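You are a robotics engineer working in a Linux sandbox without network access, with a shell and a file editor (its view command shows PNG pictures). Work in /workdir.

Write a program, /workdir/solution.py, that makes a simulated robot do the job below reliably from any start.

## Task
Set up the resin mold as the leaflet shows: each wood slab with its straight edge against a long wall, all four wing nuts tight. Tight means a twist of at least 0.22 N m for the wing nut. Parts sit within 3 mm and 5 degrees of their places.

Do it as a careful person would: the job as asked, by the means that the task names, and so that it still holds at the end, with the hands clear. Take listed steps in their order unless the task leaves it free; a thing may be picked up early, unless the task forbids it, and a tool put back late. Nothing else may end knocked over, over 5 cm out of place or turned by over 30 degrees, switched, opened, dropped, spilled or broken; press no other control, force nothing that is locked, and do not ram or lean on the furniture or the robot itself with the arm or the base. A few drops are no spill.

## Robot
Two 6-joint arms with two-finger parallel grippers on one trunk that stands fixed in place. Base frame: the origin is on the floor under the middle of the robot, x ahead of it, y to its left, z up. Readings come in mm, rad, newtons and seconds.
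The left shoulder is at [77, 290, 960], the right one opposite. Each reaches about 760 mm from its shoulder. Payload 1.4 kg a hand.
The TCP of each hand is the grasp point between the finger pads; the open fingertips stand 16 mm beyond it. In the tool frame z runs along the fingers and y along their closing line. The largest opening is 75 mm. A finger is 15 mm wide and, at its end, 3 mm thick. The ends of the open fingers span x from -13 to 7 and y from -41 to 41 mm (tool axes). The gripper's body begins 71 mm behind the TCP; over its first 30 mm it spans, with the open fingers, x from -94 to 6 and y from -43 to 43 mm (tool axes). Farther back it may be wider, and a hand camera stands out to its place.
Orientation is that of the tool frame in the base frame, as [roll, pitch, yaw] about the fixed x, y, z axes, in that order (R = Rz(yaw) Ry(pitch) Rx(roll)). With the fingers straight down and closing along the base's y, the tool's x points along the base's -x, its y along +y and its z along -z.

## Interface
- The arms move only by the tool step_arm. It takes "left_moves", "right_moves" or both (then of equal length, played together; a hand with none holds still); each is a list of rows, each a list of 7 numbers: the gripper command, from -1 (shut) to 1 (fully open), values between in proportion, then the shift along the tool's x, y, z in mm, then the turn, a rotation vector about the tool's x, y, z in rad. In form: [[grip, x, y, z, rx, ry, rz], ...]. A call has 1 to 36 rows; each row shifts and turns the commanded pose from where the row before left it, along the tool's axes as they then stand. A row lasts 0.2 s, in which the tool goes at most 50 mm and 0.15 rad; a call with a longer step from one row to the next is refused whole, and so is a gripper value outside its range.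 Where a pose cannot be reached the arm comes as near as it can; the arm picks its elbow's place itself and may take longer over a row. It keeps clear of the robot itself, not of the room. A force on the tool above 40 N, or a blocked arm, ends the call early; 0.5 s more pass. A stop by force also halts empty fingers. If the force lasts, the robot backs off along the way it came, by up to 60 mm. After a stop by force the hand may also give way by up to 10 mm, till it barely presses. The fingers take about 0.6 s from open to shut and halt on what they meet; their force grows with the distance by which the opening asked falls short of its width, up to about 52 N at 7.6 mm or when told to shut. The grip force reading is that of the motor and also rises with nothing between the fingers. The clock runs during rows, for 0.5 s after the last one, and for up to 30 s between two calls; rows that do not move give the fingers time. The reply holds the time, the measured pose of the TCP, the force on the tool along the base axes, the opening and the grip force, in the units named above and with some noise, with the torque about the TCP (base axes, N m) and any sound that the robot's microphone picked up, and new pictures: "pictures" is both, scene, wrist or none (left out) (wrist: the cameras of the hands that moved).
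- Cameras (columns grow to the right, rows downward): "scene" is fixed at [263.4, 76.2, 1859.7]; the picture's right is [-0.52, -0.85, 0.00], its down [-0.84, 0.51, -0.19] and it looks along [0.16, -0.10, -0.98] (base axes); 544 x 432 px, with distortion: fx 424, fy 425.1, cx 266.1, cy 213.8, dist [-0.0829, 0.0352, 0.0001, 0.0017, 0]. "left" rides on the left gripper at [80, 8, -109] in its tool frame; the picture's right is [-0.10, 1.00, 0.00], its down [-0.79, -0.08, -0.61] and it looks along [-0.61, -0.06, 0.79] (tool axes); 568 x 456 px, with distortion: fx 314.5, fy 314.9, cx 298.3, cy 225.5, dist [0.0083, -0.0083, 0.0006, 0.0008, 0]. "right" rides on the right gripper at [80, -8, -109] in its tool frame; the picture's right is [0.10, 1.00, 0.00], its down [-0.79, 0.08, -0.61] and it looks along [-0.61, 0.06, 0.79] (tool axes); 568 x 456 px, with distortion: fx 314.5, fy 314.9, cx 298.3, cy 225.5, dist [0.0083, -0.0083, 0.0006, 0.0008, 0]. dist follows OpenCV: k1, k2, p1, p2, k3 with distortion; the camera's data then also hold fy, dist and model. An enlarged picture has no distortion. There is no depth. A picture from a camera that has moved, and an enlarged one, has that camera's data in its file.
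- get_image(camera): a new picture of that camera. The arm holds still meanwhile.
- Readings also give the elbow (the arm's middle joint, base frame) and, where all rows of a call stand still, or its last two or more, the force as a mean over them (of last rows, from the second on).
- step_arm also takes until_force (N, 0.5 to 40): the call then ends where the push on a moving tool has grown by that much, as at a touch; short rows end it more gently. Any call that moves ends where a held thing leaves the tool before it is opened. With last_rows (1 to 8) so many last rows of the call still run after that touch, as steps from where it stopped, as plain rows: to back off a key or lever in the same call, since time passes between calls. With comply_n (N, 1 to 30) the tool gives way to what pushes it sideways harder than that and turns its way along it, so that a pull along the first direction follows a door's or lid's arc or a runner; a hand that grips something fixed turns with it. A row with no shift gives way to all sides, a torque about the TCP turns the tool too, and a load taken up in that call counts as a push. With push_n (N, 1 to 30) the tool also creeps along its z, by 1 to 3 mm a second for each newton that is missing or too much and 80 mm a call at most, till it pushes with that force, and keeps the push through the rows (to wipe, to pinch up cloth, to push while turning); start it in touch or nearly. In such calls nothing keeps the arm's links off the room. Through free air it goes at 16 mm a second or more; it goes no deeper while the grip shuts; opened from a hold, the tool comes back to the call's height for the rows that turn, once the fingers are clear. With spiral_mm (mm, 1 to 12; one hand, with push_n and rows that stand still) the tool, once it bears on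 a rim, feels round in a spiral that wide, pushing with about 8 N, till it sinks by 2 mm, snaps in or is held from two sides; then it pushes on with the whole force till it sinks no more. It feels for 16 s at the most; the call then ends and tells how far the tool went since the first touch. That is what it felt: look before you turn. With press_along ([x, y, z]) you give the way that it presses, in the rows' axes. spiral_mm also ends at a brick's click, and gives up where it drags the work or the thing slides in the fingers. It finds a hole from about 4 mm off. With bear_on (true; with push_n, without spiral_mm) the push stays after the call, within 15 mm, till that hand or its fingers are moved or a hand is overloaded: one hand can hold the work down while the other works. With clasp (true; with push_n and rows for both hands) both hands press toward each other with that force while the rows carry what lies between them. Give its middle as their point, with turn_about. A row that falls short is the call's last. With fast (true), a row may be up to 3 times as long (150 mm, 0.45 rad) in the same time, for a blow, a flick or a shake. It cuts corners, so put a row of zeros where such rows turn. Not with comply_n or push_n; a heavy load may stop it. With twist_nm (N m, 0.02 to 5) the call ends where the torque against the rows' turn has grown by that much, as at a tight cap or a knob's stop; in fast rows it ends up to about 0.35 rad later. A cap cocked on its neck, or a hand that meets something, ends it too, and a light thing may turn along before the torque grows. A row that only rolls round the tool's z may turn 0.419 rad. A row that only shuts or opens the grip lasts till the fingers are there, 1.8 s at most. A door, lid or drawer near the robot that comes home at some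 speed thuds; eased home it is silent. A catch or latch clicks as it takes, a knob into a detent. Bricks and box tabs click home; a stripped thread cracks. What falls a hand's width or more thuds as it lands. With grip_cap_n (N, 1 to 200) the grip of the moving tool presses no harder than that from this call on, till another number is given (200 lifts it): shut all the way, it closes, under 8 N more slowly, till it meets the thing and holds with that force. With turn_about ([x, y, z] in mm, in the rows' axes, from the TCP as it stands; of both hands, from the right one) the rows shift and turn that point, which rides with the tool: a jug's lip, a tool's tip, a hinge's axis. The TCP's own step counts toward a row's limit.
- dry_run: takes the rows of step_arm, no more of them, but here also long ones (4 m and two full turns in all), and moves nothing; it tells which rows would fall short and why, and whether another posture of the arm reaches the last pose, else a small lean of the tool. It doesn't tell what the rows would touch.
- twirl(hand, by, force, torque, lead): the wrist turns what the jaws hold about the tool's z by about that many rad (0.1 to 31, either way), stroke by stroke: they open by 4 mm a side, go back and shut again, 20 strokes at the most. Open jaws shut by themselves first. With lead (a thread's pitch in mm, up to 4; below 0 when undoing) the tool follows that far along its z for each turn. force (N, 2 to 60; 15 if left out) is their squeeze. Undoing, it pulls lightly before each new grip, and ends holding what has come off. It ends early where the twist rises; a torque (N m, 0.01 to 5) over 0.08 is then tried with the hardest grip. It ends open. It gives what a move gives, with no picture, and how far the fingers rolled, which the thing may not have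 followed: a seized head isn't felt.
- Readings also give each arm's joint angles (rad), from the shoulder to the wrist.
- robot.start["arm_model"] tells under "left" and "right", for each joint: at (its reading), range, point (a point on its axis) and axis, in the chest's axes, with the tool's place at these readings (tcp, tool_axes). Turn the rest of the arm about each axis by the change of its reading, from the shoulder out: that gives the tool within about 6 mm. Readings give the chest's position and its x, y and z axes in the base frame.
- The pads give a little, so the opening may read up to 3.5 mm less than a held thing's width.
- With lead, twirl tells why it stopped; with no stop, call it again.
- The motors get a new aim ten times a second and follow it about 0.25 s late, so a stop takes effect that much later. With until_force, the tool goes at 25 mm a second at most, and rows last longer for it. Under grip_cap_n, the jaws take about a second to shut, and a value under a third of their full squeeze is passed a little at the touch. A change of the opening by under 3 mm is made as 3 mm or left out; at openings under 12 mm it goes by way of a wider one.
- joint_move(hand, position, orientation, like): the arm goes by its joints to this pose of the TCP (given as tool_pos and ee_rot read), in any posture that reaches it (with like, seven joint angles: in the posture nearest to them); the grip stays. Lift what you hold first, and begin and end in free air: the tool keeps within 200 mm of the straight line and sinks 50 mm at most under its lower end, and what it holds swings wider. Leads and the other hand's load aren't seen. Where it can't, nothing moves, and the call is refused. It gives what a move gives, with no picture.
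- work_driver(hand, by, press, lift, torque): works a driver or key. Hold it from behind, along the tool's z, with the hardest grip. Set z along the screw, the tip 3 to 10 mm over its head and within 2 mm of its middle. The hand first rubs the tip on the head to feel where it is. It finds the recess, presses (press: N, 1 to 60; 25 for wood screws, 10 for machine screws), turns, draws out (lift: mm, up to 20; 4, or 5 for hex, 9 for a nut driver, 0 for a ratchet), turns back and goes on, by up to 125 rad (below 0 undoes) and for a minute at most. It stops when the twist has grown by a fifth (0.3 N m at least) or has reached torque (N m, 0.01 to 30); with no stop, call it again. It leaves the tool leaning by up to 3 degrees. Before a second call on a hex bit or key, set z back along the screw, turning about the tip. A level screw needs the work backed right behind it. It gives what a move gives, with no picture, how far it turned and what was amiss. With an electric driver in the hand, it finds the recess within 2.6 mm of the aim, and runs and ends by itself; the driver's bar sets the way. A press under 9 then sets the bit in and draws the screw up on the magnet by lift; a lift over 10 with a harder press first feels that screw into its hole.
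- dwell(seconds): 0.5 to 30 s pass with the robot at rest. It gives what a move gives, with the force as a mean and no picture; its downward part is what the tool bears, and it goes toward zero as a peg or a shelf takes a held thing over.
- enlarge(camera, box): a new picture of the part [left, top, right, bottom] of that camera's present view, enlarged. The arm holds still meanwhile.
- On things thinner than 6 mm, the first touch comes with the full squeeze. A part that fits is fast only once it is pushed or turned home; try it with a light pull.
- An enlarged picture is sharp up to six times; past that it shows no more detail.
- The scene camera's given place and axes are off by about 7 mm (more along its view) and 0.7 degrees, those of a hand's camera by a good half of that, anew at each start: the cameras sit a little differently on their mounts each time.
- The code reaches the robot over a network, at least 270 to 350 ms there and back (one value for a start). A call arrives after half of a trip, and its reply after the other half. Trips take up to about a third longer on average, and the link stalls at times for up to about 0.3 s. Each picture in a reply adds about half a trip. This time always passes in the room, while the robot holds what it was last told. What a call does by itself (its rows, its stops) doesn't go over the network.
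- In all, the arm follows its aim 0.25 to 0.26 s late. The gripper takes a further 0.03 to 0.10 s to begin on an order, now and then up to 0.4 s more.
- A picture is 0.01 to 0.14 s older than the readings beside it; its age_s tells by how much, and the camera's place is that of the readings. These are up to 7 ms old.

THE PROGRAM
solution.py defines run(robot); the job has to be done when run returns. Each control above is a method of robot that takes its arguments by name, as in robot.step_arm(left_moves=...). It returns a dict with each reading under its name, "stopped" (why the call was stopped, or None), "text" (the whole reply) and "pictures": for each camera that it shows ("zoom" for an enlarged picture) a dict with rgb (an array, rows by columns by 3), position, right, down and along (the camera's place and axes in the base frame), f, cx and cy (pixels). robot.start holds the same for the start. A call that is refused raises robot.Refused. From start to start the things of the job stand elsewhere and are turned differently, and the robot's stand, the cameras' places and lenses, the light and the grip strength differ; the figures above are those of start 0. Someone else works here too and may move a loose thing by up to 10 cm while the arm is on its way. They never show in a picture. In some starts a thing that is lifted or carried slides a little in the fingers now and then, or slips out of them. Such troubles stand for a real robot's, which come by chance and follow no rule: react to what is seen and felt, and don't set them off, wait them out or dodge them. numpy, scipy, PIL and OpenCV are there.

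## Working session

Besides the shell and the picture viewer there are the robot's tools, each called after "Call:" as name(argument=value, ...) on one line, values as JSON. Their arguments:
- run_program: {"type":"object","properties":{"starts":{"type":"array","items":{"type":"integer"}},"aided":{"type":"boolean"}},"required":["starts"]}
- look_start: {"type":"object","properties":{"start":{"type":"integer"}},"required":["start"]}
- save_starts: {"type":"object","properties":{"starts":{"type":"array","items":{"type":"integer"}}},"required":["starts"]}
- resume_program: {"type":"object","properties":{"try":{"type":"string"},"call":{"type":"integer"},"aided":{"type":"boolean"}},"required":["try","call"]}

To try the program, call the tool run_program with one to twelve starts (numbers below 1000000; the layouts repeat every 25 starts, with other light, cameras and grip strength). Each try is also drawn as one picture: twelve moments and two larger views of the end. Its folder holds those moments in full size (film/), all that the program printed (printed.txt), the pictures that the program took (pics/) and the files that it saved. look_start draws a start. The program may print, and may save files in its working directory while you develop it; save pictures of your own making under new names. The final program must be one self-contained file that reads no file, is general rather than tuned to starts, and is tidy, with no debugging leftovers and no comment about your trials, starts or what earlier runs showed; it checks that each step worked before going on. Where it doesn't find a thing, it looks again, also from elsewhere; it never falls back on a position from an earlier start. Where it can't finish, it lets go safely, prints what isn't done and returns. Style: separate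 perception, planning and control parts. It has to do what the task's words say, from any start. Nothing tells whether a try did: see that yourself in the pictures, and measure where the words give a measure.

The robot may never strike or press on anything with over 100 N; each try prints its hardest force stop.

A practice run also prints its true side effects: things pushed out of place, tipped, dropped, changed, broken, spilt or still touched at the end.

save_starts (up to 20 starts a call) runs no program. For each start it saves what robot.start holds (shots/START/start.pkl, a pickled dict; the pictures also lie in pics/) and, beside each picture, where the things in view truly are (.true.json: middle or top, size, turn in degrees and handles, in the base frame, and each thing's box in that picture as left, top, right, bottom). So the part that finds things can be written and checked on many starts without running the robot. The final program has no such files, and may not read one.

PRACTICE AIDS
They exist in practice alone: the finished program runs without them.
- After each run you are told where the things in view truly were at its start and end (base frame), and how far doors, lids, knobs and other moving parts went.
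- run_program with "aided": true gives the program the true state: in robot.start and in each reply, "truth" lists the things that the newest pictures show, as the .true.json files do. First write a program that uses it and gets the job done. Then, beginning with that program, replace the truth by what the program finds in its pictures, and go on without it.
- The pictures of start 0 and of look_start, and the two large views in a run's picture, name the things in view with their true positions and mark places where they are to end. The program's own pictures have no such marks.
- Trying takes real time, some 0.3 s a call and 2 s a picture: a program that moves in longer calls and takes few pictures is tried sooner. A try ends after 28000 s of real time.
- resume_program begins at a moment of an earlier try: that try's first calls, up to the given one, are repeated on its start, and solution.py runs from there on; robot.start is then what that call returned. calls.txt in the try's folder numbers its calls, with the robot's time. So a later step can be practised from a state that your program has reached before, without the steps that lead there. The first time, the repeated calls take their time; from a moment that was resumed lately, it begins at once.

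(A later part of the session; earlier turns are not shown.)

Call:
run_program(starts=[160,161,162,163,164,165,166,167,168,169,170,171], aided=false)

```text
start 160: the program ran to its end; ended at 1434 s after 505 calls; force stops 0; side effects: none; picture: runs/054_start160/film.png
truly, at the start (base frame, mm): long mold wall middle [607.0, 182.0, 753.0], turned 4.0 degrees; short mold wall middle [413.0, 160.0, 753.0], turned -32.0 degrees; walnut slab middle [535.0, -201.0, 749.0], turned -2.0 degrees; clamp bar middle [488.0, 310.0, 749.0], turned -89.0 degrees; long mold wall middle [617.0, 245.0, 753.0], turned 4.0 degrees; short mold wall middle [389.0, -37.0, 753.0], turned -12.0 degrees; maple slab middle [514.0, -285.0, 749.0], turned -172.0 degrees; clamp bar middle [633.0, 399.0, 749.0], turned 12.0 degrees; wing nut middle [419.0, -360.0, 750.0], turned 110.0 degrees; wing nut middle [511.0, -370.0, 750.0], turned 45.0 degrees; wing nut middle [461.0, -391.0, 750.0], turned -84.0 degrees; wing nut middle [688.0, -369.0, 750.0], turned 64.0 degrees; mold base middle [570.0, 0.0, 772.0], turned -90.0 degrees
truly, at the end (base frame, mm): long mold wall middle [649.0, -3.0, 768.0], turned 88.0 degrees; short mold wall middle [573.0, 116.0, 768.0], turned -92.0 degrees; walnut slab middle [521.0, 1.0, 764.0], turned -92.0 degrees; clamp bar middle [569.0, 62.0, 782.0], turned -92.0 degrees; long mold wall middle [486.0, 3.0, 768.0], turned -92.0 degrees; short mold wall middle [562.0, -116.0, 768.0], turned -92.0 degrees; maple slab middle [614.0, -1.0, 764.0], turned 88.0 degrees; clamp bar middle [565.0, -59.0, 782.0], turned -92.0 degrees; wing nut middle [484.0, -56.0, 801.0], turned -139.0 degrees; wing nut middle [489.0, 64.0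, 801.0], turned 67.0 degrees; wing nut middle [651.0, 58.0, 801.0], turned -119.0 degrees; wing nut middle [646.0, -62.0, 801.0], turned 41.0 degrees

start 161: the program ran to its end; ended at 1456 s after 524 calls; force stops 0; side effects: none; picture: runs/054_start161/film.png
truly, at the start (base frame, mm): long mold wall middle [559.0, 241.0, 753.0], turned -10.0 degrees; short mold wall middle [425.0, 108.0, 753.0], turned 4.0 degrees; walnut slab middle [550.0, -138.0, 749.0], turned -3.0 degrees; clamp bar middle [454.0, 372.0, 749.0], turned -92.0 degrees; long mold wall middle [514.0, 309.0, 753.0], turned -1.0 degrees; short mold wall middle [407.0, -58.0, 753.0], turned -172.0 degrees; maple slab middle [578.0, -242.0, 749.0], turned 8.0 degrees; clamp bar middle [628.0, 438.0, 749.0], turned 163.0 degrees; wing nut middle [425.0, -253.0, 750.0], turned -31.0 degrees; wing nut middle [523.0, -315.0, 750.0], turned 175.0 degrees; wing nut middle [593.0, -317.0, 750.0], turned 158.0 degrees; wing nut middle [759.0, -298.0, 750.0], turned -77.0 degrees; mold base middle [570.0, 50.0, 772.0], turned -90.0 degrees
truly, at the end (base frame, mm): long mold wall middle [649.0, 49.0, 768.0], turned 89.0 degrees; short mold wall middle [569.0, 166.0, 768.0], turned 89.0 degrees; walnut slab middle [521.0, 50.0, 764.0], turned -91.0 degrees; clamp bar middle [568.0, 112.0, 782.0], turned -91.0 degrees; long mold wall middle [486.0, 52.0, 768.0], turned -91.0 degrees; short mold wall middle [564.0, -66.0, 768.0], turned 89.0 degrees; maple slab middle [614.0, 49.0, 764.0], turned 89.0 degrees; clamp bar middle [566.0, -10.0, 782.0], turned 89.0 degrees; wing nut middle [487.0, 113.0, 801.0], turned 64.0 degrees; wing nut middle [485.0, -7.0, 801.0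], turned -139.0 degrees; wing nut middle [649.0, 109.0, 801.0], turned -121.0 degrees; wing nut middle [647.0, -11.0, 801.0], turned -139.0 degrees

start 162: the program ran to its end; ended at 1333 s after 458 calls; force stops 0; side effects: none; picture: runs/054_start162/film.png
truly, at the start (base frame, mm): long mold wall middle [560.0, 338.0, 753.0], turned -2.0 degrees; short mold wall middle [378.0, 234.0, 753.0], turned -154.0 degrees; walnut slab middle [554.0, -55.0, 749.0], turned -5.0 degrees; clamp bar middle [574.0, 505.0, 749.0], turned 87.0 degrees; long mold wall middle [531.0, 404.0, 753.0], turned -172.0 degrees; short mold wall middle [385.0, 47.0, 753.0], turned 6.0 degrees; maple slab middle [500.0, -156.0, 749.0], turned 3.0 degrees; clamp bar middle [554.0, 592.0, 749.0], turned 108.0 degrees; wing nut middle [412.0, -330.0, 750.0], turned -178.0 degrees; wing nut middle [473.0, -235.0, 750.0], turned -64.0 degrees; wing nut middle [672.0, -317.0, 750.0], turned 65.0 degrees; wing nut middle [776.0, -189.0, 750.0], turned -18.0 degrees; mold base middle [570.0, 150.0, 772.0], turned -90.0 degrees
truly, at the end (base frame, mm): long mold wall middle [647.0, 144.0, 768.0], turned 87.0 degrees; short mold wall middle [571.0, 265.0, 768.0], turned 87.0 degrees; walnut slab middle [519.0, 153.0, 764.0], turned -93.0 degrees; clamp bar middle [568.0, 208.0, 782.0], turned 86.0 degrees; long mold wall middle [484.0, 153.0, 768.0], turned -93.0 degrees; short mold wall middle [557.0, 33.0, 768.0], turned -94.0 degrees; maple slab middle [612.0, 146.0, 764.0], turned 86.0 degrees; clamp bar middle [561.0, 90.0, 782.0], turned 87.0 degrees; wing nut middle [481.0, 94.0, 801.0], turned -141.0 degrees; wing nut middle [488.0, 214.0, 801.0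], turned -116.0 degrees; wing nut middle [650.0, 204.0, 801.0], turned 57.0 degrees; wing nut middle [643.0, 84.0, 801.0], turned 41.0 degrees

start 163: the program ran to its end; ended at 1287 s after 446 calls; force stops 0; side effects: none; picture: runs/054_start163/film.png
truly, at the start (base frame, mm): long mold wall middle [498.0, 396.0, 753.0], turned -5.0 degrees; short mold wall middle [372.0, 280.0, 753.0], turned 7.0 degrees; walnut slab middle [527.0, -14.0, 749.0], turned -1.0 degrees; clamp bar middle [407.0, 540.0, 749.0], turned 91.0 degrees; long mold wall middle [533.0, 471.0, 753.0], turned 3.0 degrees; short mold wall middle [382.0, 54.0, 753.0], turned 4.0 degrees; maple slab middle [544.0, -100.0, 749.0], turned 4.0 degrees; clamp bar middle [468.0, 600.0, 749.0], turned 79.0 degrees; wing nut middle [358.0, -194.0, 750.0], turned 20.0 degrees; wing nut middle [508.0, -201.0, 750.0], turned 116.0 degrees; wing nut middle [494.0, -291.0, 750.0], turned -34.0 degrees; wing nut middle [570.0, -256.0, 750.0], turned -116.0 degrees; mold base middle [520.0, 200.0, 772.0], turned -90.0 degrees
truly, at the end (base frame, mm): long mold wall middle [426.0, 206.0, 768.0], turned -93.0 degrees; short mold wall middle [500.0, 86.0, 768.0], turned -93.0 degrees; walnut slab middle [461.0, 203.0, 764.0], turned -93.0 degrees; clamp bar middle [511.0, 261.0, 782.0], turned 87.0 degrees; long mold wall middle [589.0, 197.0, 768.0], turned 87.0 degrees; short mold wall middle [513.0, 318.0, 768.0], turned -93.0 degrees; maple slab middle [553.0, 198.0, 764.0], turned 87.0 degrees; clamp bar middle [504.0, 141.0, 782.0], turned 86.0 degrees; wing nut middle [430.0, 265.0, 801.0], turned 46.0 degrees; wing nut middle [423.0, 146.0, 801.0], turned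 23.0 degrees; wing nut middle [591.0, 256.0, 801.0], turned 47.0 degrees; wing nut middle [585.0, 137.0, 801.0], turned -150.0 degrees

start 164: the program ran to its end; ended at 1425 s after 504 calls; force stops 0; side effects: none; picture: runs/054_start164/film.png
truly, at the start (base frame, mm): long mold wall middle [550.0, 190.0, 753.0], turned -4.0 degrees; short mold wall middle [358.0, 82.0, 753.0], turned -175.0 degrees; walnut slab middle [537.0, -209.0, 749.0], turned -4.0 degrees; clamp bar middle [596.0, 336.0, 749.0], turned -89.0 degrees; long mold wall middle [562.0, 255.0, 753.0], turned -172.0 degrees; short mold wall middle [403.0, -79.0, 753.0], turned 153.0 degrees; maple slab middle [524.0, -295.0, 749.0], turned 3.0 degrees; clamp bar middle [556.0, 407.0, 749.0], turned 98.0 degrees; wing nut middle [451.0, -399.0, 750.0], turned 132.0 degrees; wing nut middle [524.0, -378.0, 750.0], turned -15.0 degrees; wing nut middle [616.0, -407.0, 750.0], turned -79.0 degrees; wing nut middle [767.0, -304.0, 750.0], turned 125.0 degrees
truly, at the end (base frame, mm): long mold wall middle [479.0, 12.0, 768.0], turned -94.0 degrees; short mold wall middle [568.0, 122.0, 768.0], turned -94.0 degrees; walnut slab middle [514.0, 8.0, 764.0], turned -94.0 degrees; clamp bar middle [556.0, -53.0, 782.0], turned -94.0 degrees; long mold wall middle [642.0, 1.0, 768.0], turned 86.0 degrees; short mold wall middle [551.0, -109.0, 768.0], turned 86.0 degrees; maple slab middle [607.0, 4.0, 764.0], turned 86.0 degrees; clamp bar middle [564.0, 68.0, 782.0], turned 86.0 degrees; wing nut middle [484.0, 73.0, 801.0], turned -121.0 degrees; wing nut middle [475.0, -47.0, 801.0], turned 33.0 degrees; wing nut middle [645.0, 61.0, 801.0], turned 57.0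 degrees; wing nut middle [637.0, -59.0, 801.0], turned 38.0 degrees

start 165: the program ran to its end; ended at 1532 s after 533 calls; force stops 0; side effects: none; picture: runs/054_start165/film.png
truly, at the start (base frame, mm): long mold wall middle [555.0, 245.0, 753.0], turned -1.0 degrees; short mold wall middle [379.0, 129.0, 753.0], turned 151.0 degrees; walnut slab middle [562.0, -168.0, 749.0], turned -2.0 degrees; clamp bar middle [526.0, 381.0, 749.0], turned 83.0 degrees; long mold wall middle [550.0, 308.0, 753.0], turned 0.0 degrees; short mold wall middle [371.0, -89.0, 753.0], turned -164.0 degrees; maple slab middle [552.0, -251.0, 749.0], turned 1.0 degrees; clamp bar middle [664.0, 495.0, 749.0], turned -102.0 degrees; wing nut middle [381.0, -411.0, 750.0], turned -91.0 degrees; wing nut middle [404.0, -331.0, 750.0], turned -75.0 degrees; wing nut middle [545.0, -332.0, 750.0], turned 171.0 degrees; wing nut middle [565.0, -439.0, 750.0], turned -55.0 degrees; mold base middle [570.0, 50.0, 772.0], turned -90.0 degrees
truly, at the end (base frame, mm): long mold wall middle [638.0, 56.0, 768.0], turned 86.0 degrees; short mold wall middle [564.0, 177.0, 768.0], turned 86.0 degrees; walnut slab middle [510.0, 63.0, 764.0], turned -94.0 degrees; clamp bar middle [561.0, 123.0, 782.0], turned 86.0 degrees; long mold wall middle [475.0, 67.0, 768.0], turned -94.0 degrees; short mold wall middle [548.0, -54.0, 768.0], turned 86.0 degrees; maple slab middle [603.0, 58.0, 764.0], turned 86.0 degrees; clamp bar middle [553.0, 2.0, 782.0], turned -94.0 degrees; wing nut middle [471.0, 8.0, 801.0], turned -143.0 degrees; wing nut middle [479.0, 127.0, 801.0], turned -118.0 degrees; wing nut middle [641.0, 117.0, 801.0], turned -112.0 degrees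; wing nut middle [633.0, -3.0, 801.0], turned 52.0 degrees

start 166: the program ran to its end; ended at 1453 s after 508 calls; force stops 0; side effects: none; picture: runs/054_start166/film.png
truly, at the start (base frame, mm): long mold wall middle [554.0, 198.0, 753.0], turned -2.0 degrees; short mold wall middle [374.0, 88.0, 753.0], turned 10.0 degrees; walnut slab middle [536.0, -198.0, 749.0], turned 3.0 degrees; clamp bar middle [556.0, 315.0, 749.0], turned -90.0 degrees; long mold wall middle [526.0, 264.0, 753.0], turned 0.0 degrees; short mold wall middle [400.0, -128.0, 753.0], turned -3.0 degrees; maple slab middle [478.0, -305.0, 749.0], turned -15.0 degrees; clamp bar middle [672.0, 430.0, 749.0], turned -148.0 degrees; wing nut middle [417.0, -479.0, 750.0], turned -152.0 degrees; wing nut middle [521.0, -431.0, 750.0], turned -105.0 degrees; wing nut middle [687.0, -356.0, 750.0], turned 21.0 degrees; wing nut middle [751.0, -314.0, 750.0], turned -135.0 degrees; mold base middle [570.0, 0.0, 772.0], turned -90.0 degrees
truly, at the end (base frame, mm): long mold wall middle [479.0, 12.0, 768.0], turned -94.0 degrees; short mold wall middle [568.0, 121.0, 768.0], turned 86.0 degrees; walnut slab middle [514.0, 9.0, 764.0], turned -94.0 degrees; clamp bar middle [564.0, 66.0, 782.0], turned -95.0 degrees; long mold wall middle [641.0, -1.0, 768.0], turned 85.0 degrees; short mold wall middle [550.0, -110.0, 768.0], turned -94.0 degrees; maple slab middle [607.0, 4.0, 764.0], turned 85.0 degrees; clamp bar middle [556.0, -54.0, 782.0], turned -94.0 degrees; wing nut middle [475.0, -47.0, 801.0], turned -143.0 degrees; wing nut middle [484.0, 72.0, 801.0], turned -119.0 degrees; wing nut middle [645.0, 60.0, 801.0], turned 56.0 degrees; wing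 nut middle [636.0, -60.0, 801.0], turned -142.0 degrees

start 167: the program ran to its end; ended at 1581 s after 550 calls; force stops 0; side effects: none; picture: runs/054_start167/film.png
truly, at the start (base frame, mm): long mold wall middle [517.0, 205.0, 753.0], turned 4.0 degrees; short mold wall middle [434.0, 28.0, 753.0], turned 5.0 degrees; walnut slab middle [537.0, -196.0, 749.0], turned -1.0 degrees; clamp bar middle [590.0, 336.0, 749.0], turned 105.0 degrees; long mold wall middle [556.0, 256.0, 753.0], turned 1.0 degrees; short mold wall middle [378.0, -89.0, 753.0], turned -10.0 degrees; maple slab middle [493.0, -289.0, 749.0], turned 1.0 degrees; clamp bar middle [466.0, 421.0, 749.0], turned 78.0 degrees; wing nut middle [408.0, -364.0, 750.0], turned -116.0 degrees; wing nut middle [474.0, -394.0, 750.0], turned -178.0 degrees; wing nut middle [596.0, -395.0, 750.0], turned 87.0 degrees; wing nut middle [723.0, -316.0, 750.0], turned 139.0 degrees; mold base middle [570.0, 0.0, 772.0], turned -90.0 degrees
truly, at the end (base frame, mm): long mold wall middle [479.0, 14.0, 768.0], turned -94.0 degrees; short mold wall middle [569.0, 125.0, 768.0], turned 86.0 degrees; walnut slab middle [514.0, 10.0, 764.0], turned -94.0 degrees; clamp bar middle [556.0, -51.0, 782.0], turned 86.0 degrees; long mold wall middle [642.0, 3.0, 768.0], turned 86.0 degrees; short mold wall middle [552.0, -107.0, 768.0], turned -94.0 degrees; maple slab middle [607.0, 7.0, 764.0], turned 86.0 degrees; clamp bar middle [564.0, 70.0, 782.0], turned 86.0 degrees; wing nut middle [483.0, 75.0, 801.0], turned -125.0 degrees; wing nut middle [476.0, -45.0, 801.0], turned -147.0 degrees; wing nut middle [645.0, 64.0, 801.0], turned 53.0 degrees; wing nut middle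 [637.0, -56.0, 801.0], turned -143.0 degrees

start 168: the program ran to its end; ended at 1393 s after 494 calls; force stops 0; side effects: none; picture: runs/054_start168/film.png
truly, at the start (base frame, mm): long mold wall middle [515.0, 264.0, 753.0], turned 16.0 degrees; short mold wall middle [403.0, 126.0, 753.0], turned 7.0 degrees; walnut slab middle [559.0, -138.0, 749.0], turned -4.0 degrees; clamp bar middle [504.0, 527.0, 749.0], turned 71.0 degrees; long mold wall middle [534.0, 345.0, 753.0], turned 1.0 degrees; short mold wall middle [399.0, -57.0, 753.0], turned -1.0 degrees; maple slab middle [553.0, -231.0, 749.0], turned 5.0 degrees; clamp bar middle [605.0, 411.0, 749.0], turned -97.0 degrees; wing nut middle [407.0, -313.0, 750.0], turned -80.0 degrees; wing nut middle [492.0, -424.0, 750.0], turned 150.0 degrees; wing nut middle [557.0, -401.0, 750.0], turned -148.0 degrees; wing nut middle [566.0, -335.0, 750.0], turned -63.0 degrees; mold base middle [570.0, 50.0, 772.0], turned -90.0 degrees
truly, at the end (base frame, mm): long mold wall middle [481.0, 56.0, 768.0], turned -92.0 degrees; short mold wall middle [567.0, 169.0, 768.0], turned 88.0 degrees; walnut slab middle [516.0, 53.0, 764.0], turned -92.0 degrees; clamp bar middle [565.0, 114.0, 782.0], turned 88.0 degrees; long mold wall middle [644.0, 50.0, 768.0], turned 88.0 degrees; short mold wall middle [558.0, -63.0, 768.0], turned -92.0 degrees; maple slab middle [610.0, 51.0, 764.0], turned 88.0 degrees; clamp bar middle [561.0, -7.0, 782.0], turned -92.0 degrees; wing nut middle [484.0, 117.0, 801.0], turned -109.0 degrees; wing nut middle [480.0, -3.0, 801.0], turned -141.0 degrees; wing nut middle [646.0, 111.0, 801.0], turned -117.0 degrees; wing nut middle [642.0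, -9.0, 801.0], turned 44.0 degrees

start 169: the program ran to its end; ended at 1482 s after 518 calls; force stops 0; side effects: none; picture: runs/054_start169/film.png
truly, at the start (base frame, mm): long mold wall middle [524.0, 210.0, 753.0], turned -2.0 degrees; short mold wall middle [362.0, 83.0, 753.0], turned 3.0 degrees; walnut slab middle [472.0, -211.0, 749.0], turned 0.0 degrees; clamp bar middle [515.0, 325.0, 749.0], turned -93.0 degrees; long mold wall middle [555.0, 266.0, 753.0], turned 3.0 degrees; short mold wall middle [392.0, -96.0, 753.0], turned 5.0 degrees; maple slab middle [596.0, -311.0, 749.0], turned -2.0 degrees; clamp bar middle [690.0, 446.0, 749.0], turned -36.0 degrees; wing nut middle [502.0, -479.0, 750.0], turned -162.0 degrees; wing nut middle [563.0, -395.0, 750.0], turned 35.0 degrees; wing nut middle [712.0, -373.0, 750.0], turned 12.0 degrees; wing nut middle [642.0, -403.0, 750.0], turned -150.0 degrees
truly, at the end (base frame, mm): long mold wall middle [483.0, -1.0, 768.0], turned -88.0 degrees; short mold wall middle [560.0, 117.0, 768.0], turned 92.0 degrees; walnut slab middle [518.0, -2.0, 764.0], turned -88.0 degrees; clamp bar middle [562.0, 62.0, 782.0], turned -88.0 degrees; long mold wall middle [646.0, 3.0, 768.0], turned 92.0 degrees; short mold wall middle [567.0, -115.0, 768.0], turned -88.0 degrees; maple slab middle [611.0, 3.0, 764.0], turned 92.0 degrees; clamp bar middle [567.0, -60.0, 782.0], turned -88.0 degrees; wing nut middle [482.0, 58.0, 801.0], turned -110.0 degrees; wing nut middle [485.0, -61.0, 801.0], turned -157.0 degrees; wing nut middle [647.0, -57.0, 801.0], turned -133.0 degrees; wing nut middle [644.0, 63.0, 801.0], turned -116.0 degrees

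start 170: the program ran to its end; ended at 1466 s after 510 calls; force stops 0; side effects: none; picture: runs/054_start170/film.png
truly, at the start (base frame, mm): long mold wall middle [495.0, 244.0, 753.0], turned -5.0 degrees; short mold wall middle [395.0, 125.0, 753.0], turned -15.0 degrees; walnut slab middle [534.0, -153.0, 749.0], turned -2.0 degrees; clamp bar middle [617.0, 468.0, 749.0], turned -90.0 degrees; long mold wall middle [575.0, 340.0, 753.0], turned -10.0 degrees; short mold wall middle [390.0, -40.0, 753.0], turned 7.0 degrees; maple slab middle [583.0, -230.0, 749.0], turned 1.0 degrees; clamp bar middle [561.0, 420.0, 749.0], turned -90.0 degrees; wing nut middle [504.0, -319.0, 750.0], turned -5.0 degrees; wing nut middle [511.0, -440.0, 750.0], turned -33.0 degrees; wing nut middle [676.0, -317.0, 750.0], turned 137.0 degrees; wing nut middle [526.0, -380.0, 750.0], turned 117.0 degrees; mold base middle [570.0, 50.0, 772.0], turned -90.0 degrees
truly, at the end (base frame, mm): long mold wall middle [482.0, 54.0, 768.0], turned -93.0 degrees; short mold wall middle [568.0, 166.0, 768.0], turned -93.0 degrees; walnut slab middle [517.0, 51.0, 764.0], turned -93.0 degrees; clamp bar middle [561.0, -10.0, 782.0], turned -93.0 degrees; long mold wall middle [645.0, 46.0, 768.0], turned 87.0 degrees; short mold wall middle [556.0, -66.0, 768.0], turned -93.0 degrees; maple slab middle [610.0, 48.0, 764.0], turned 87.0 degrees; clamp bar middle [566.0, 110.0, 782.0], turned -93.0 degrees; wing nut middle [485.0, 115.0, 801.0], turned 66.0 degrees; wing nut middle [647.0, 107.0, 801.0], turned 59.0 degrees; wing nut middle [641.0, -13.0, 801.0], turned -139.0 degrees; wing nut middle [479.0, -5.0, 801.0], turned -142.0 degrees

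start 171: the program ran to its end; ended at 1383 s after 529 calls; force stops 0; side effects: river nut1 is still touched; picture: runs/054_start171/film.png
truly, at the start (base frame, mm): long mold wall middle [441.0, 406.0, 753.0], turned -2.0 degrees; short mold wall middle [274.0, 337.0, 753.0], turned -1.0 degrees; walnut slab middle [383.0, -36.0, 749.0], turned 9.0 degrees; clamp bar middle [368.0, 497.0, 749.0], turned -87.0 degrees; long mold wall middle [455.0, 447.0, 753.0], turned 0.0 degrees; short mold wall middle [311.0, 99.0, 753.0], turned -158.0 degrees; maple slab middle [392.0, -127.0, 749.0], turned -5.0 degrees; clamp bar middle [452.0, 633.0, 749.0], turned 59.0 degrees; wing nut middle [314.0, -275.0, 750.0], turned 5.0 degrees; wing nut middle [373.0, -260.0, 750.0], turned -111.0 degrees; wing nut middle [527.0, -239.0, 750.0], turned 47.0 degrees; wing nut middle [561.0, -84.0, 750.0], turned -103.0 degrees; mold base middle [470.0, 200.0, 772.0], turned -90.0 degrees; mold leaflet middle [714.0, 222.0, 873.0], turned -90.0 degrees
truly, at the end (base frame, mm): long mold wall middle [496.0, 204.0, 768.0], turned 91.0 degrees; short mold wall middle [412.0, 318.0, 768.0], turned -89.0 degrees; walnut slab middle [368.0, 200.0, 764.0], turned -89.0 degrees; clamp bar middle [412.0, 261.0, 782.0], turned -89.0 degrees; long mold wall middle [332.0, 200.0, 768.0], turned -89.0 degrees; short mold wall middle [415.0, 86.0, 768.0], turned -89.0 degrees; maple slab middle [461.0, 203.0, 764.0], turned 91.0 degrees; clamp bar middle [416.0, 142.0, 782.0], turned -89.0 degrees; wing nut middle [332.0, 260.0, 801.0], turned -135.0 degrees; wing nut middle [278.0, -246.0, 1050.0], turned 151.0 degrees; wing nut middle [334.0, 140.0, 801.0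], turned 26.0 degrees; wing nut middle [494.0, 263.0, 801.0], turned -128.0 degrees
Not done, as there is no place to put the wing nut down: a wing nut, putting the mold back
Not done, as there is no place to put the wing nut down: drawing the hands back
```

```bash
cd /workdir; grep -n -E "log\(|checkpoint|truth|open\(" solution.py; cat runs/054_start171/printed.txt; ls runs/054_start171 | head; tail -110 runs/054_start171/calls.txt | cut -c1-170
```

```text
750:    red, green, blue = np.moveaxis(np.log(rgb + 12.0), -1, 0)
Not done, as there is no place to put the wing nut down: a wing nut, putting the mold back
Not done, as there is no place to put the wing nut down: drawing the hands back
calls.txt
film
film.png
pics
printed.txt
solution.py
420 1154.4 s get_image
421 1159.7 s step_arm
422 1162.8 s dwell
423 1163.2 s get_image
424 1166.7 s step_arm
425 1168.3 s step_arm
426 1169.6 s step_arm
427 1170.6 s step_arm
428 1171.9 s step_arm
429 1173.8 s step_arm
430 1174.2 s enlarge
431 1177.7 s dwell
432 1178.1 s get_image
433 1178.5 s enlarge
434 1196.1 s step_arm
435 1196.5 s get_image
436 1197.0 s enlarge
437 1197.4 s enlarge
438 1197.9 s enlarge
439 1198.4 s enlarge
440 1226.0 s step_arm
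441 1226.4 s enlarge
442 1228.3 s step_arm
443 1229.9 s step_arm
444 1231.8 s step_arm
445 1233.2 s step_arm
446 1234.3 s step_arm
447 1235.5 s step_arm
448 1237.2 s step_arm
449 1241.2 s step_arm
450 1241.5 s get_image
451 1242.0 s enlarge
452 1242.5 s enlarge
453 1242.9 s enlarge
454 1243.4 s enlarge
455 1269.9 s step_arm
456 1270.3 s enlarge
457 1272.2 s step_arm
458 1274.0 s step_arm
459 1275.5 s step_arm
460 1277.3 s step_arm
461 1278.8 s dwell
462 1279.1 s get_image
463 1283.0 s step_arm
464 1284.5 s dwell
465 1284.9 s get_image
466 1290.0 s step_arm
467 1291.0 s step_arm
468 1292.1 s step_arm
469 1293.7 s step_arm
470 1295.3 s step_arm
471 1296.3 s step_arm
472 1297.9 s step_arm
473 1299.5 s step_arm
474 1300.7 s step_arm
475 1302.3 s step_arm
476 1303.9 s step_arm
477 1304.9 s step_arm
478 1306.6 s step_arm
479 1308.5 s step_arm
480 1309.5 s step_arm
481 1311.1 s step_arm
482 1313.0 s step_arm
483 1314.0 s step_arm
484 1315.6 s step_arm
485 1317.2 s step_arm
486 1318.3 s step_arm
487 1319.9 s step_arm
488 1321.7 s step_arm
489 1322.7 s step_arm
490 1324.3 s step_arm
491 1326.1 s step_arm
492 1327.2 s step_arm
493 1328.8 s step_arm
494 1330.6 s step_arm
495 1331.6 s step_arm
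496 1333.2 s step_arm
497 1335.0 s step_arm
498 1336.0 s step_arm
499 1337.7 s step_arm
500 1339.3 s step_arm
501 1340.4 s step_arm
502 1342.0 s step_arm
503 1343.8 s step_arm
504 1344.8 s step_arm
505 1346.5 s step_arm
506 1348.2 s step_arm
507 1349.2 s step_arm
508 1350.9 s step_arm
509 1352.7 s step_arm
510 1353.7 s step_arm
511 1355.3 s step_arm
512 1357.1 s step_arm
513 1358.1 s step_arm
514 1359.8 s step_arm
515 1361.6 s step_arm
516 1362.6 s step_arm
517 1364.3 s step_arm
518 1366.1 s step_arm
519 1367.2 s step_arm
520 1369.0 s step_arm
521 1370.8 s step_arm
522 1371.9 s step_arm
523 1373.4 s step_arm
524 1375.3 s step_arm
525 1376.5 s step_arm
526 1378.2 s step_arm
527 1380.0 s step_arm
528 1381.3 s step_arm
529 1382.9 s step_arm
```

```bash
cd /workdir; sed -n 260,480p src/h_handling.py
```

```text
        self.rise(arm, 60)
        self.look(arm, {body: PUSHED})
        log('  raked', moved, body.support)

    def put_away(self, arm):
        """Sets what the hand holds down on the nearest free piece of table."""
        relief, fingers = Relief(self.world), hand_points(round(min(FULL_OPENING, arm.opening + 16)))
        proud = np.clip(1.5 - apply(inv(arm.load.state), fingers)[:, 2].min(), 0, 8)  # the fingertips may stand out
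        places = [raised(place, proud) for place in free_places(self.world, relief, arm.load.shape)]

        def cost(place):
            way = difference(place, arm.load.pose) * np.repeat([0.01, 1], 3)
            return strain(arm.hand, arm.carrying(place)) + norm(way)

        place = cheapest((cost(place), place) for place in places
                         if relief.clearance(apply(arm.carrying(place), fingers), 4) > 1)
        if place is None:
            raise Mishap(f"there is no place to put the {arm.load.shape.name} down")
        self.set_down(arm, place)

    def free_hands(self):
        """After a mishap: puts down what is still held, and lifts the hands clear."""
        for arm in self.arms:
            if arm.load is not None:
                arm.set_opening(0)
            if arm.load is not None and arm.opening < 1.2:
                log('  ALERT dropped', arm.load.shape.name, arm.load.pose[:3, 3])
                self.world.lose(arm.load, fallen=True)
                arm.load = None
            if arm.load is not None:
                arm.relax()
                self.rise(arm, 15)
                self.put_away(arm)
            elif not arm.parked:
                self.let_go(arm, min(FULL_OPENING, arm.opening + 8))
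                self.rise(arm, 0)

    # ---- fitting ----
    def offset(self, body, local):
        """How a part lies against a place on the base, in the place's axes."""
        return difference(inv(self.base.pose @ local) @ body.pose, np.eye(4))

    def line_up(self, arm, local, height):
        """Brings what the hand holds to just over a place on the base, by sight."""
        self.go_over(arm, arm.carrying(self.base.pose @ local), height + 12)
        self.world.belief.loosen(self.base, on_plane(1, 0.5))
        self.check_load(arm, {self.base: PUSHED})
        if not self.world.confirms(self.base, 0.5):
            raise Mishap("the base is not where it was")
        for _ in range(4):
            arm.move(arm.carrying(self.base.pose @ raised(local, height)), pace=10, learn=0.5, look=True)
            self.check_load(arm)
            off = self.offset(arm.load, raised(local, height))
            log('  line', deg6(off))
            if norm(off[:2]) < 1.4 and abs(off[2]) < 3 and norm(off[3:]) < 0.012:
                break

    def work_in(self, arm, local, entry, force=2.5):
        """Bears lightly on the rim and circles ever wider till the part sinks in.

        The aim makes up for any drift, and leads a part that goes between others toward its end that has dipped in.
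        """
        place, bias = self.base.pose @ raised(local, entry), np.zeros(6)
        angles = np.linspace(0, 4 * np.pi, 13)
        circling = np.c_[np.cos(angles), np.sin(angles), np.zeros((13, 3)), rad(0.3) * np.sin(1.5 * angles)]
        circling *= np.minimum(1, 3 * np.sin(angles / 4))[:, None]
        for radius in (1.5, 2, 2.5, 3, 3.5, 4, 5):
            twists = bias + radius * circling - [0, 0, 3, 0, 0, 0]
            arm.press([arm.carrying(nudged(place, twist)) for twist in twists], (0, 0, -force))
            off = difference(arm.load.pose, place)
            log('  work', deg6(self.offset(arm.load, raised(local, entry))))
            if off[2] < (-3.5 if arm.load.shape is NUT else -5):
                return True
            bias -= off * [1, 1, 0, 0, 0, 0.5]
            if not arm.load.shape.holes:
                bias[:2] -= np.clip(200 * arm.load.pose[2, 0], -2.5, 2.5) * arm.load.pose[:2, 0]
        return False

    def push_home(self, arm, local):
        body, place = arm.load, self.base.pose @ local
        for force in (2, 5, 8):
            heights = [*np.arange(self.offset(body, local)[2] - 3, 0, -4), 0, 0, 0]
            wiggling = [place @ flat(0, 0, z, 0.006 * (-1) ** i) for i, z in enumerate(heights)]
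            arm.press([arm.carrying(frame) for frame in wiggling], (0, 0, -force))
            log('  home', deg6(self.offset(body, local)))
            if self.offset(body, local)[2] < 2.5:
                return True
        return False

    def insert(self, arm, local, entry):
        """Brings what the hand holds into its place, which it enters from so many mm above."""
        for _ in range(2):
            self.line_up(arm, local, entry + 4)
            if self.work_in(arm, local, entry) and (arm.load.shape is NUT or self.push_home(arm, local)):
                return
            arm.relax()
            self.rise(arm, 10)
        raise Mishap(f"the {arm.load.shape.name} did not go in")

    def leave_mounted(self, arm, local, opening):
        body = arm.load
        self.let_go(arm, opening)
        play = on_plane(2, 1) if body.shape in SLAB_PLACES else on_plane(0.5, 0.3)
        for other in self.world.mounted():
            self.world.belief.loosen(other, on_plane(0.25, 0.1))
        self.world.attach(body, self.base, local, play)
        self.world.belief.loosen(self.base, on_plane(1.5, 0.5))
        self.rise(arm)
        self.look(arm, {self.base: on_plane(6, 3)} | ({body: 3 * play} if body.shape in SLAB_PLACES else {}))
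        log('  mounted', body.shape.name, deg6(self.offset(body, local)), body.seen, body.support)
        if body.seen > 40 and body.support < 0.35:
            self.world.lose(body, fallen=True)
            raise Mishap(f"the {body.shape.name} is not in its place")

    def nudge(self, slab, x):
        """Pushes a slab against its wall with the shut fingers."""
        plan = plan_nudge(self.world, self.arms, slab, x)
        if plan is None:
            raise Mishap(f"there is no room beside the {slab.shape.name}")
        arm, start, end = plan
        way = (end - start)[:3, 3]
        start = self.sight_part(arm, slab, start, 0)
        self.lower(arm, start, WALL_HEIGHT)
        arm.press([shifted(start, way * share) for share in (0.2, 0.4, 0.6, 0.8, 0.9, 1, 1)], 2.5 * way / norm(way))
        log('  nudge', deg6(arm.miss(shifted(start, way))))
        arm.press([shifted(start, way - 9 * way / norm(way))], pace=8)
        self.world.attach(slab, self.base, slid(SLAB_PLACES[slab.shape], 0, 1, 0), on_plane(2.5, 1.2))
        self.world.belief.loosen(self.base, on_plane(1.5, 0.5))
        self.rise(arm, 50)
        self.look(arm, {slab: on_plane(6, 2)})
        log('  nudged', deg6(self.offset(slab, SLAB_PLACES[slab.shape])), slab.seen, slab.support)

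    def tow(self, goal, slack=6.0):
        """Slides the base over the table to within slack mm of the goal, holding a part that is mounted on it."""
        world, base = self.world, self.base
        plan = plan_tow(world, self.arms, goal)
        if plan is None:
            raise Mishap("the base is out of reach")
        arm, handle, grasp = plan
        self.lower(arm, self.sight_part(arm, handle, handle.pose @ grasp.tool, grasp.opening), handle.shape.top)
        arm.set_opening(0)
        grip, effort = inv(base.pose) @ arm.pose, 3.0 + len(world.mounted()) / 2
        try:
            for _ in range(14):
                start, end = arm.pose, goal @ grip
                way = (end - start)[:3, 3] * [1, 1, 0]
                log('  tow', way[:2], effort, deg6(arm.miss(end))[2:])
                if norm(way) < slack:
                    break
                start, share = raised(start, (end - start)[2, 3]), min(1, 60 / norm(way))
                arm.press([blend(start, end, share * i / 8) for i in range(1, 9)], effort * way / norm(way), pace=15)
                lag = (blend(start, end, share) - arm.pose)[:3, 3] @ way / norm(way)
                effort = np.clip(effort + 0.12 * lag, 2, 25)
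        finally:
            world.lay(base, arm.pose @ inv(grip), 5, 2)
        self.let_go(arm, grasp.width + 10)
        self.rise(arm)
        self.look(arm, {base: PUSHED}, wide=True)
        log('  towed', deg6(difference(base.pose, goal)))

    # ---- screwing ----
    def round_hub(self, nut, yaw):
        """The tool's pose round the hub of a nut that is on its stud, at a yaw in the base's axes."""
        x, y, z = nut.state[:3, 3]
        return self.base.pose @ flat(x, y, max(z, BAR_TOP) + NUT.tip_height + FINGERTIP, yaw) @ pose(DOWN)

    def tool_yaw(self, arm, middle):
        return middle + wrap(yaw_of(inv(self.base.pose) @ arm.pose @ pose(DOWN)) - middle)

    def along_wings(self, nut, middle):
        """The yaw at which a stroke round the middle one starts, with the fingers along the wings."""
        return middle + 0.3 + wrap(yaw_of(nut.state) - middle - 0.3, np.pi)

    def stroke(self, arm, nut, middle):
        """Grips the hub and turns it to a quarter turn past the middle yaw; tells whether the nut came tight."""
        first, last, bearing = self.tool_yaw(arm, middle), middle - np.pi / 2, (0, 0, -1.5)
        speed = ROLLING if nut.state[2, 3] > BAR_TOP + 1.2 else dict(pace=15, turn_pace=0.14)
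        yaws = np.linspace(first, last, 2 + int(abs(first - last) / 0.27))
        arm.press([self.round_hub(nut, yaw) for yaw in yaws[1:]], bearing, opening=0, twist_nm=0.3, **speed)
        if not 10 < arm.opening < 24:
            raise Mishap("the fingers are not on the nut's hub")
        yaw = self.tool_yaw(arm, middle)
        while yaw > last + 0.1 and arm.twist < TIGHT:
            yaw = max(last, yaw - 0.18)
            arm.press([self.round_hub(nut, yaw)], bearing, turn_pace=0.1)
            log('    twist', np.degrees(yaw - self.tool_yaw(arm, middle)), arm.twist * 100)
        turn = self.tool_yaw(arm, middle) - first
        nut.state = nut.state @ flat(0, 0, THREAD_PITCH * turn / (2 * np.pi), turn)
        log('  stroke', nut.state[2, 3] - BAR_TOP, np.degrees(turn), arm.opening, deg6(arm.miss(self.round_hub(nut, yaw)))[:3], arm.twist * 100)
        return arm.twist >= TIGHT

    def screw(self, arm, nut, middle):
        """Runs the nut between the fingers down its stud in half turns, till it is tight."""
        for count in range(30):
            if self.stroke(arm, nut, middle):
                return
            look, yaws = count % 4 == 0, np.linspace(self.tool_yaw(arm, middle), self.along_wings(nut, middle), 10)
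            arm.travel([arm.hand.joints_for(self.round_hub(nut, yaw)) for yaw in yaws[1:]], opening=ROUND_WINGS,
                       look=look, fast=True, pace=20, turn_pace=0.41)
            if look:
                self.watch_nut(arm, nut)
            start = self.round_hub(nut, self.along_wings(nut, middle))
            arm.settle(start, 2.0, 1.5, 2, turn=0.1)
            if norm(arm.miss(start)[:3]) > 6:
                raise Mishap("the fingers did not get back round the nut")
        raise Mishap("the nut does not come tight")

    def watch_nut(self, arm, nut):
        """Sees how the wings of a nut on its stud stand, and how far down it is."""
        world = self.world
        world.belief.loosen(self.base, on_plane(0.5, 0.2))
        sight = self.look(arm, {self.base: on_plane(8, 3)}, close_up=nut.pose[:3, 3])
        world.align_wings(sight, nut)
        world.belief.loosen(nut, spread([0, 0, 0.7], [0, 0, 5]))
        world.refine(sight, (4, 2.5))
        log('  nut seen', nut.state[2, 3] - BAR_TOP, nut.seen, nut.support)
```

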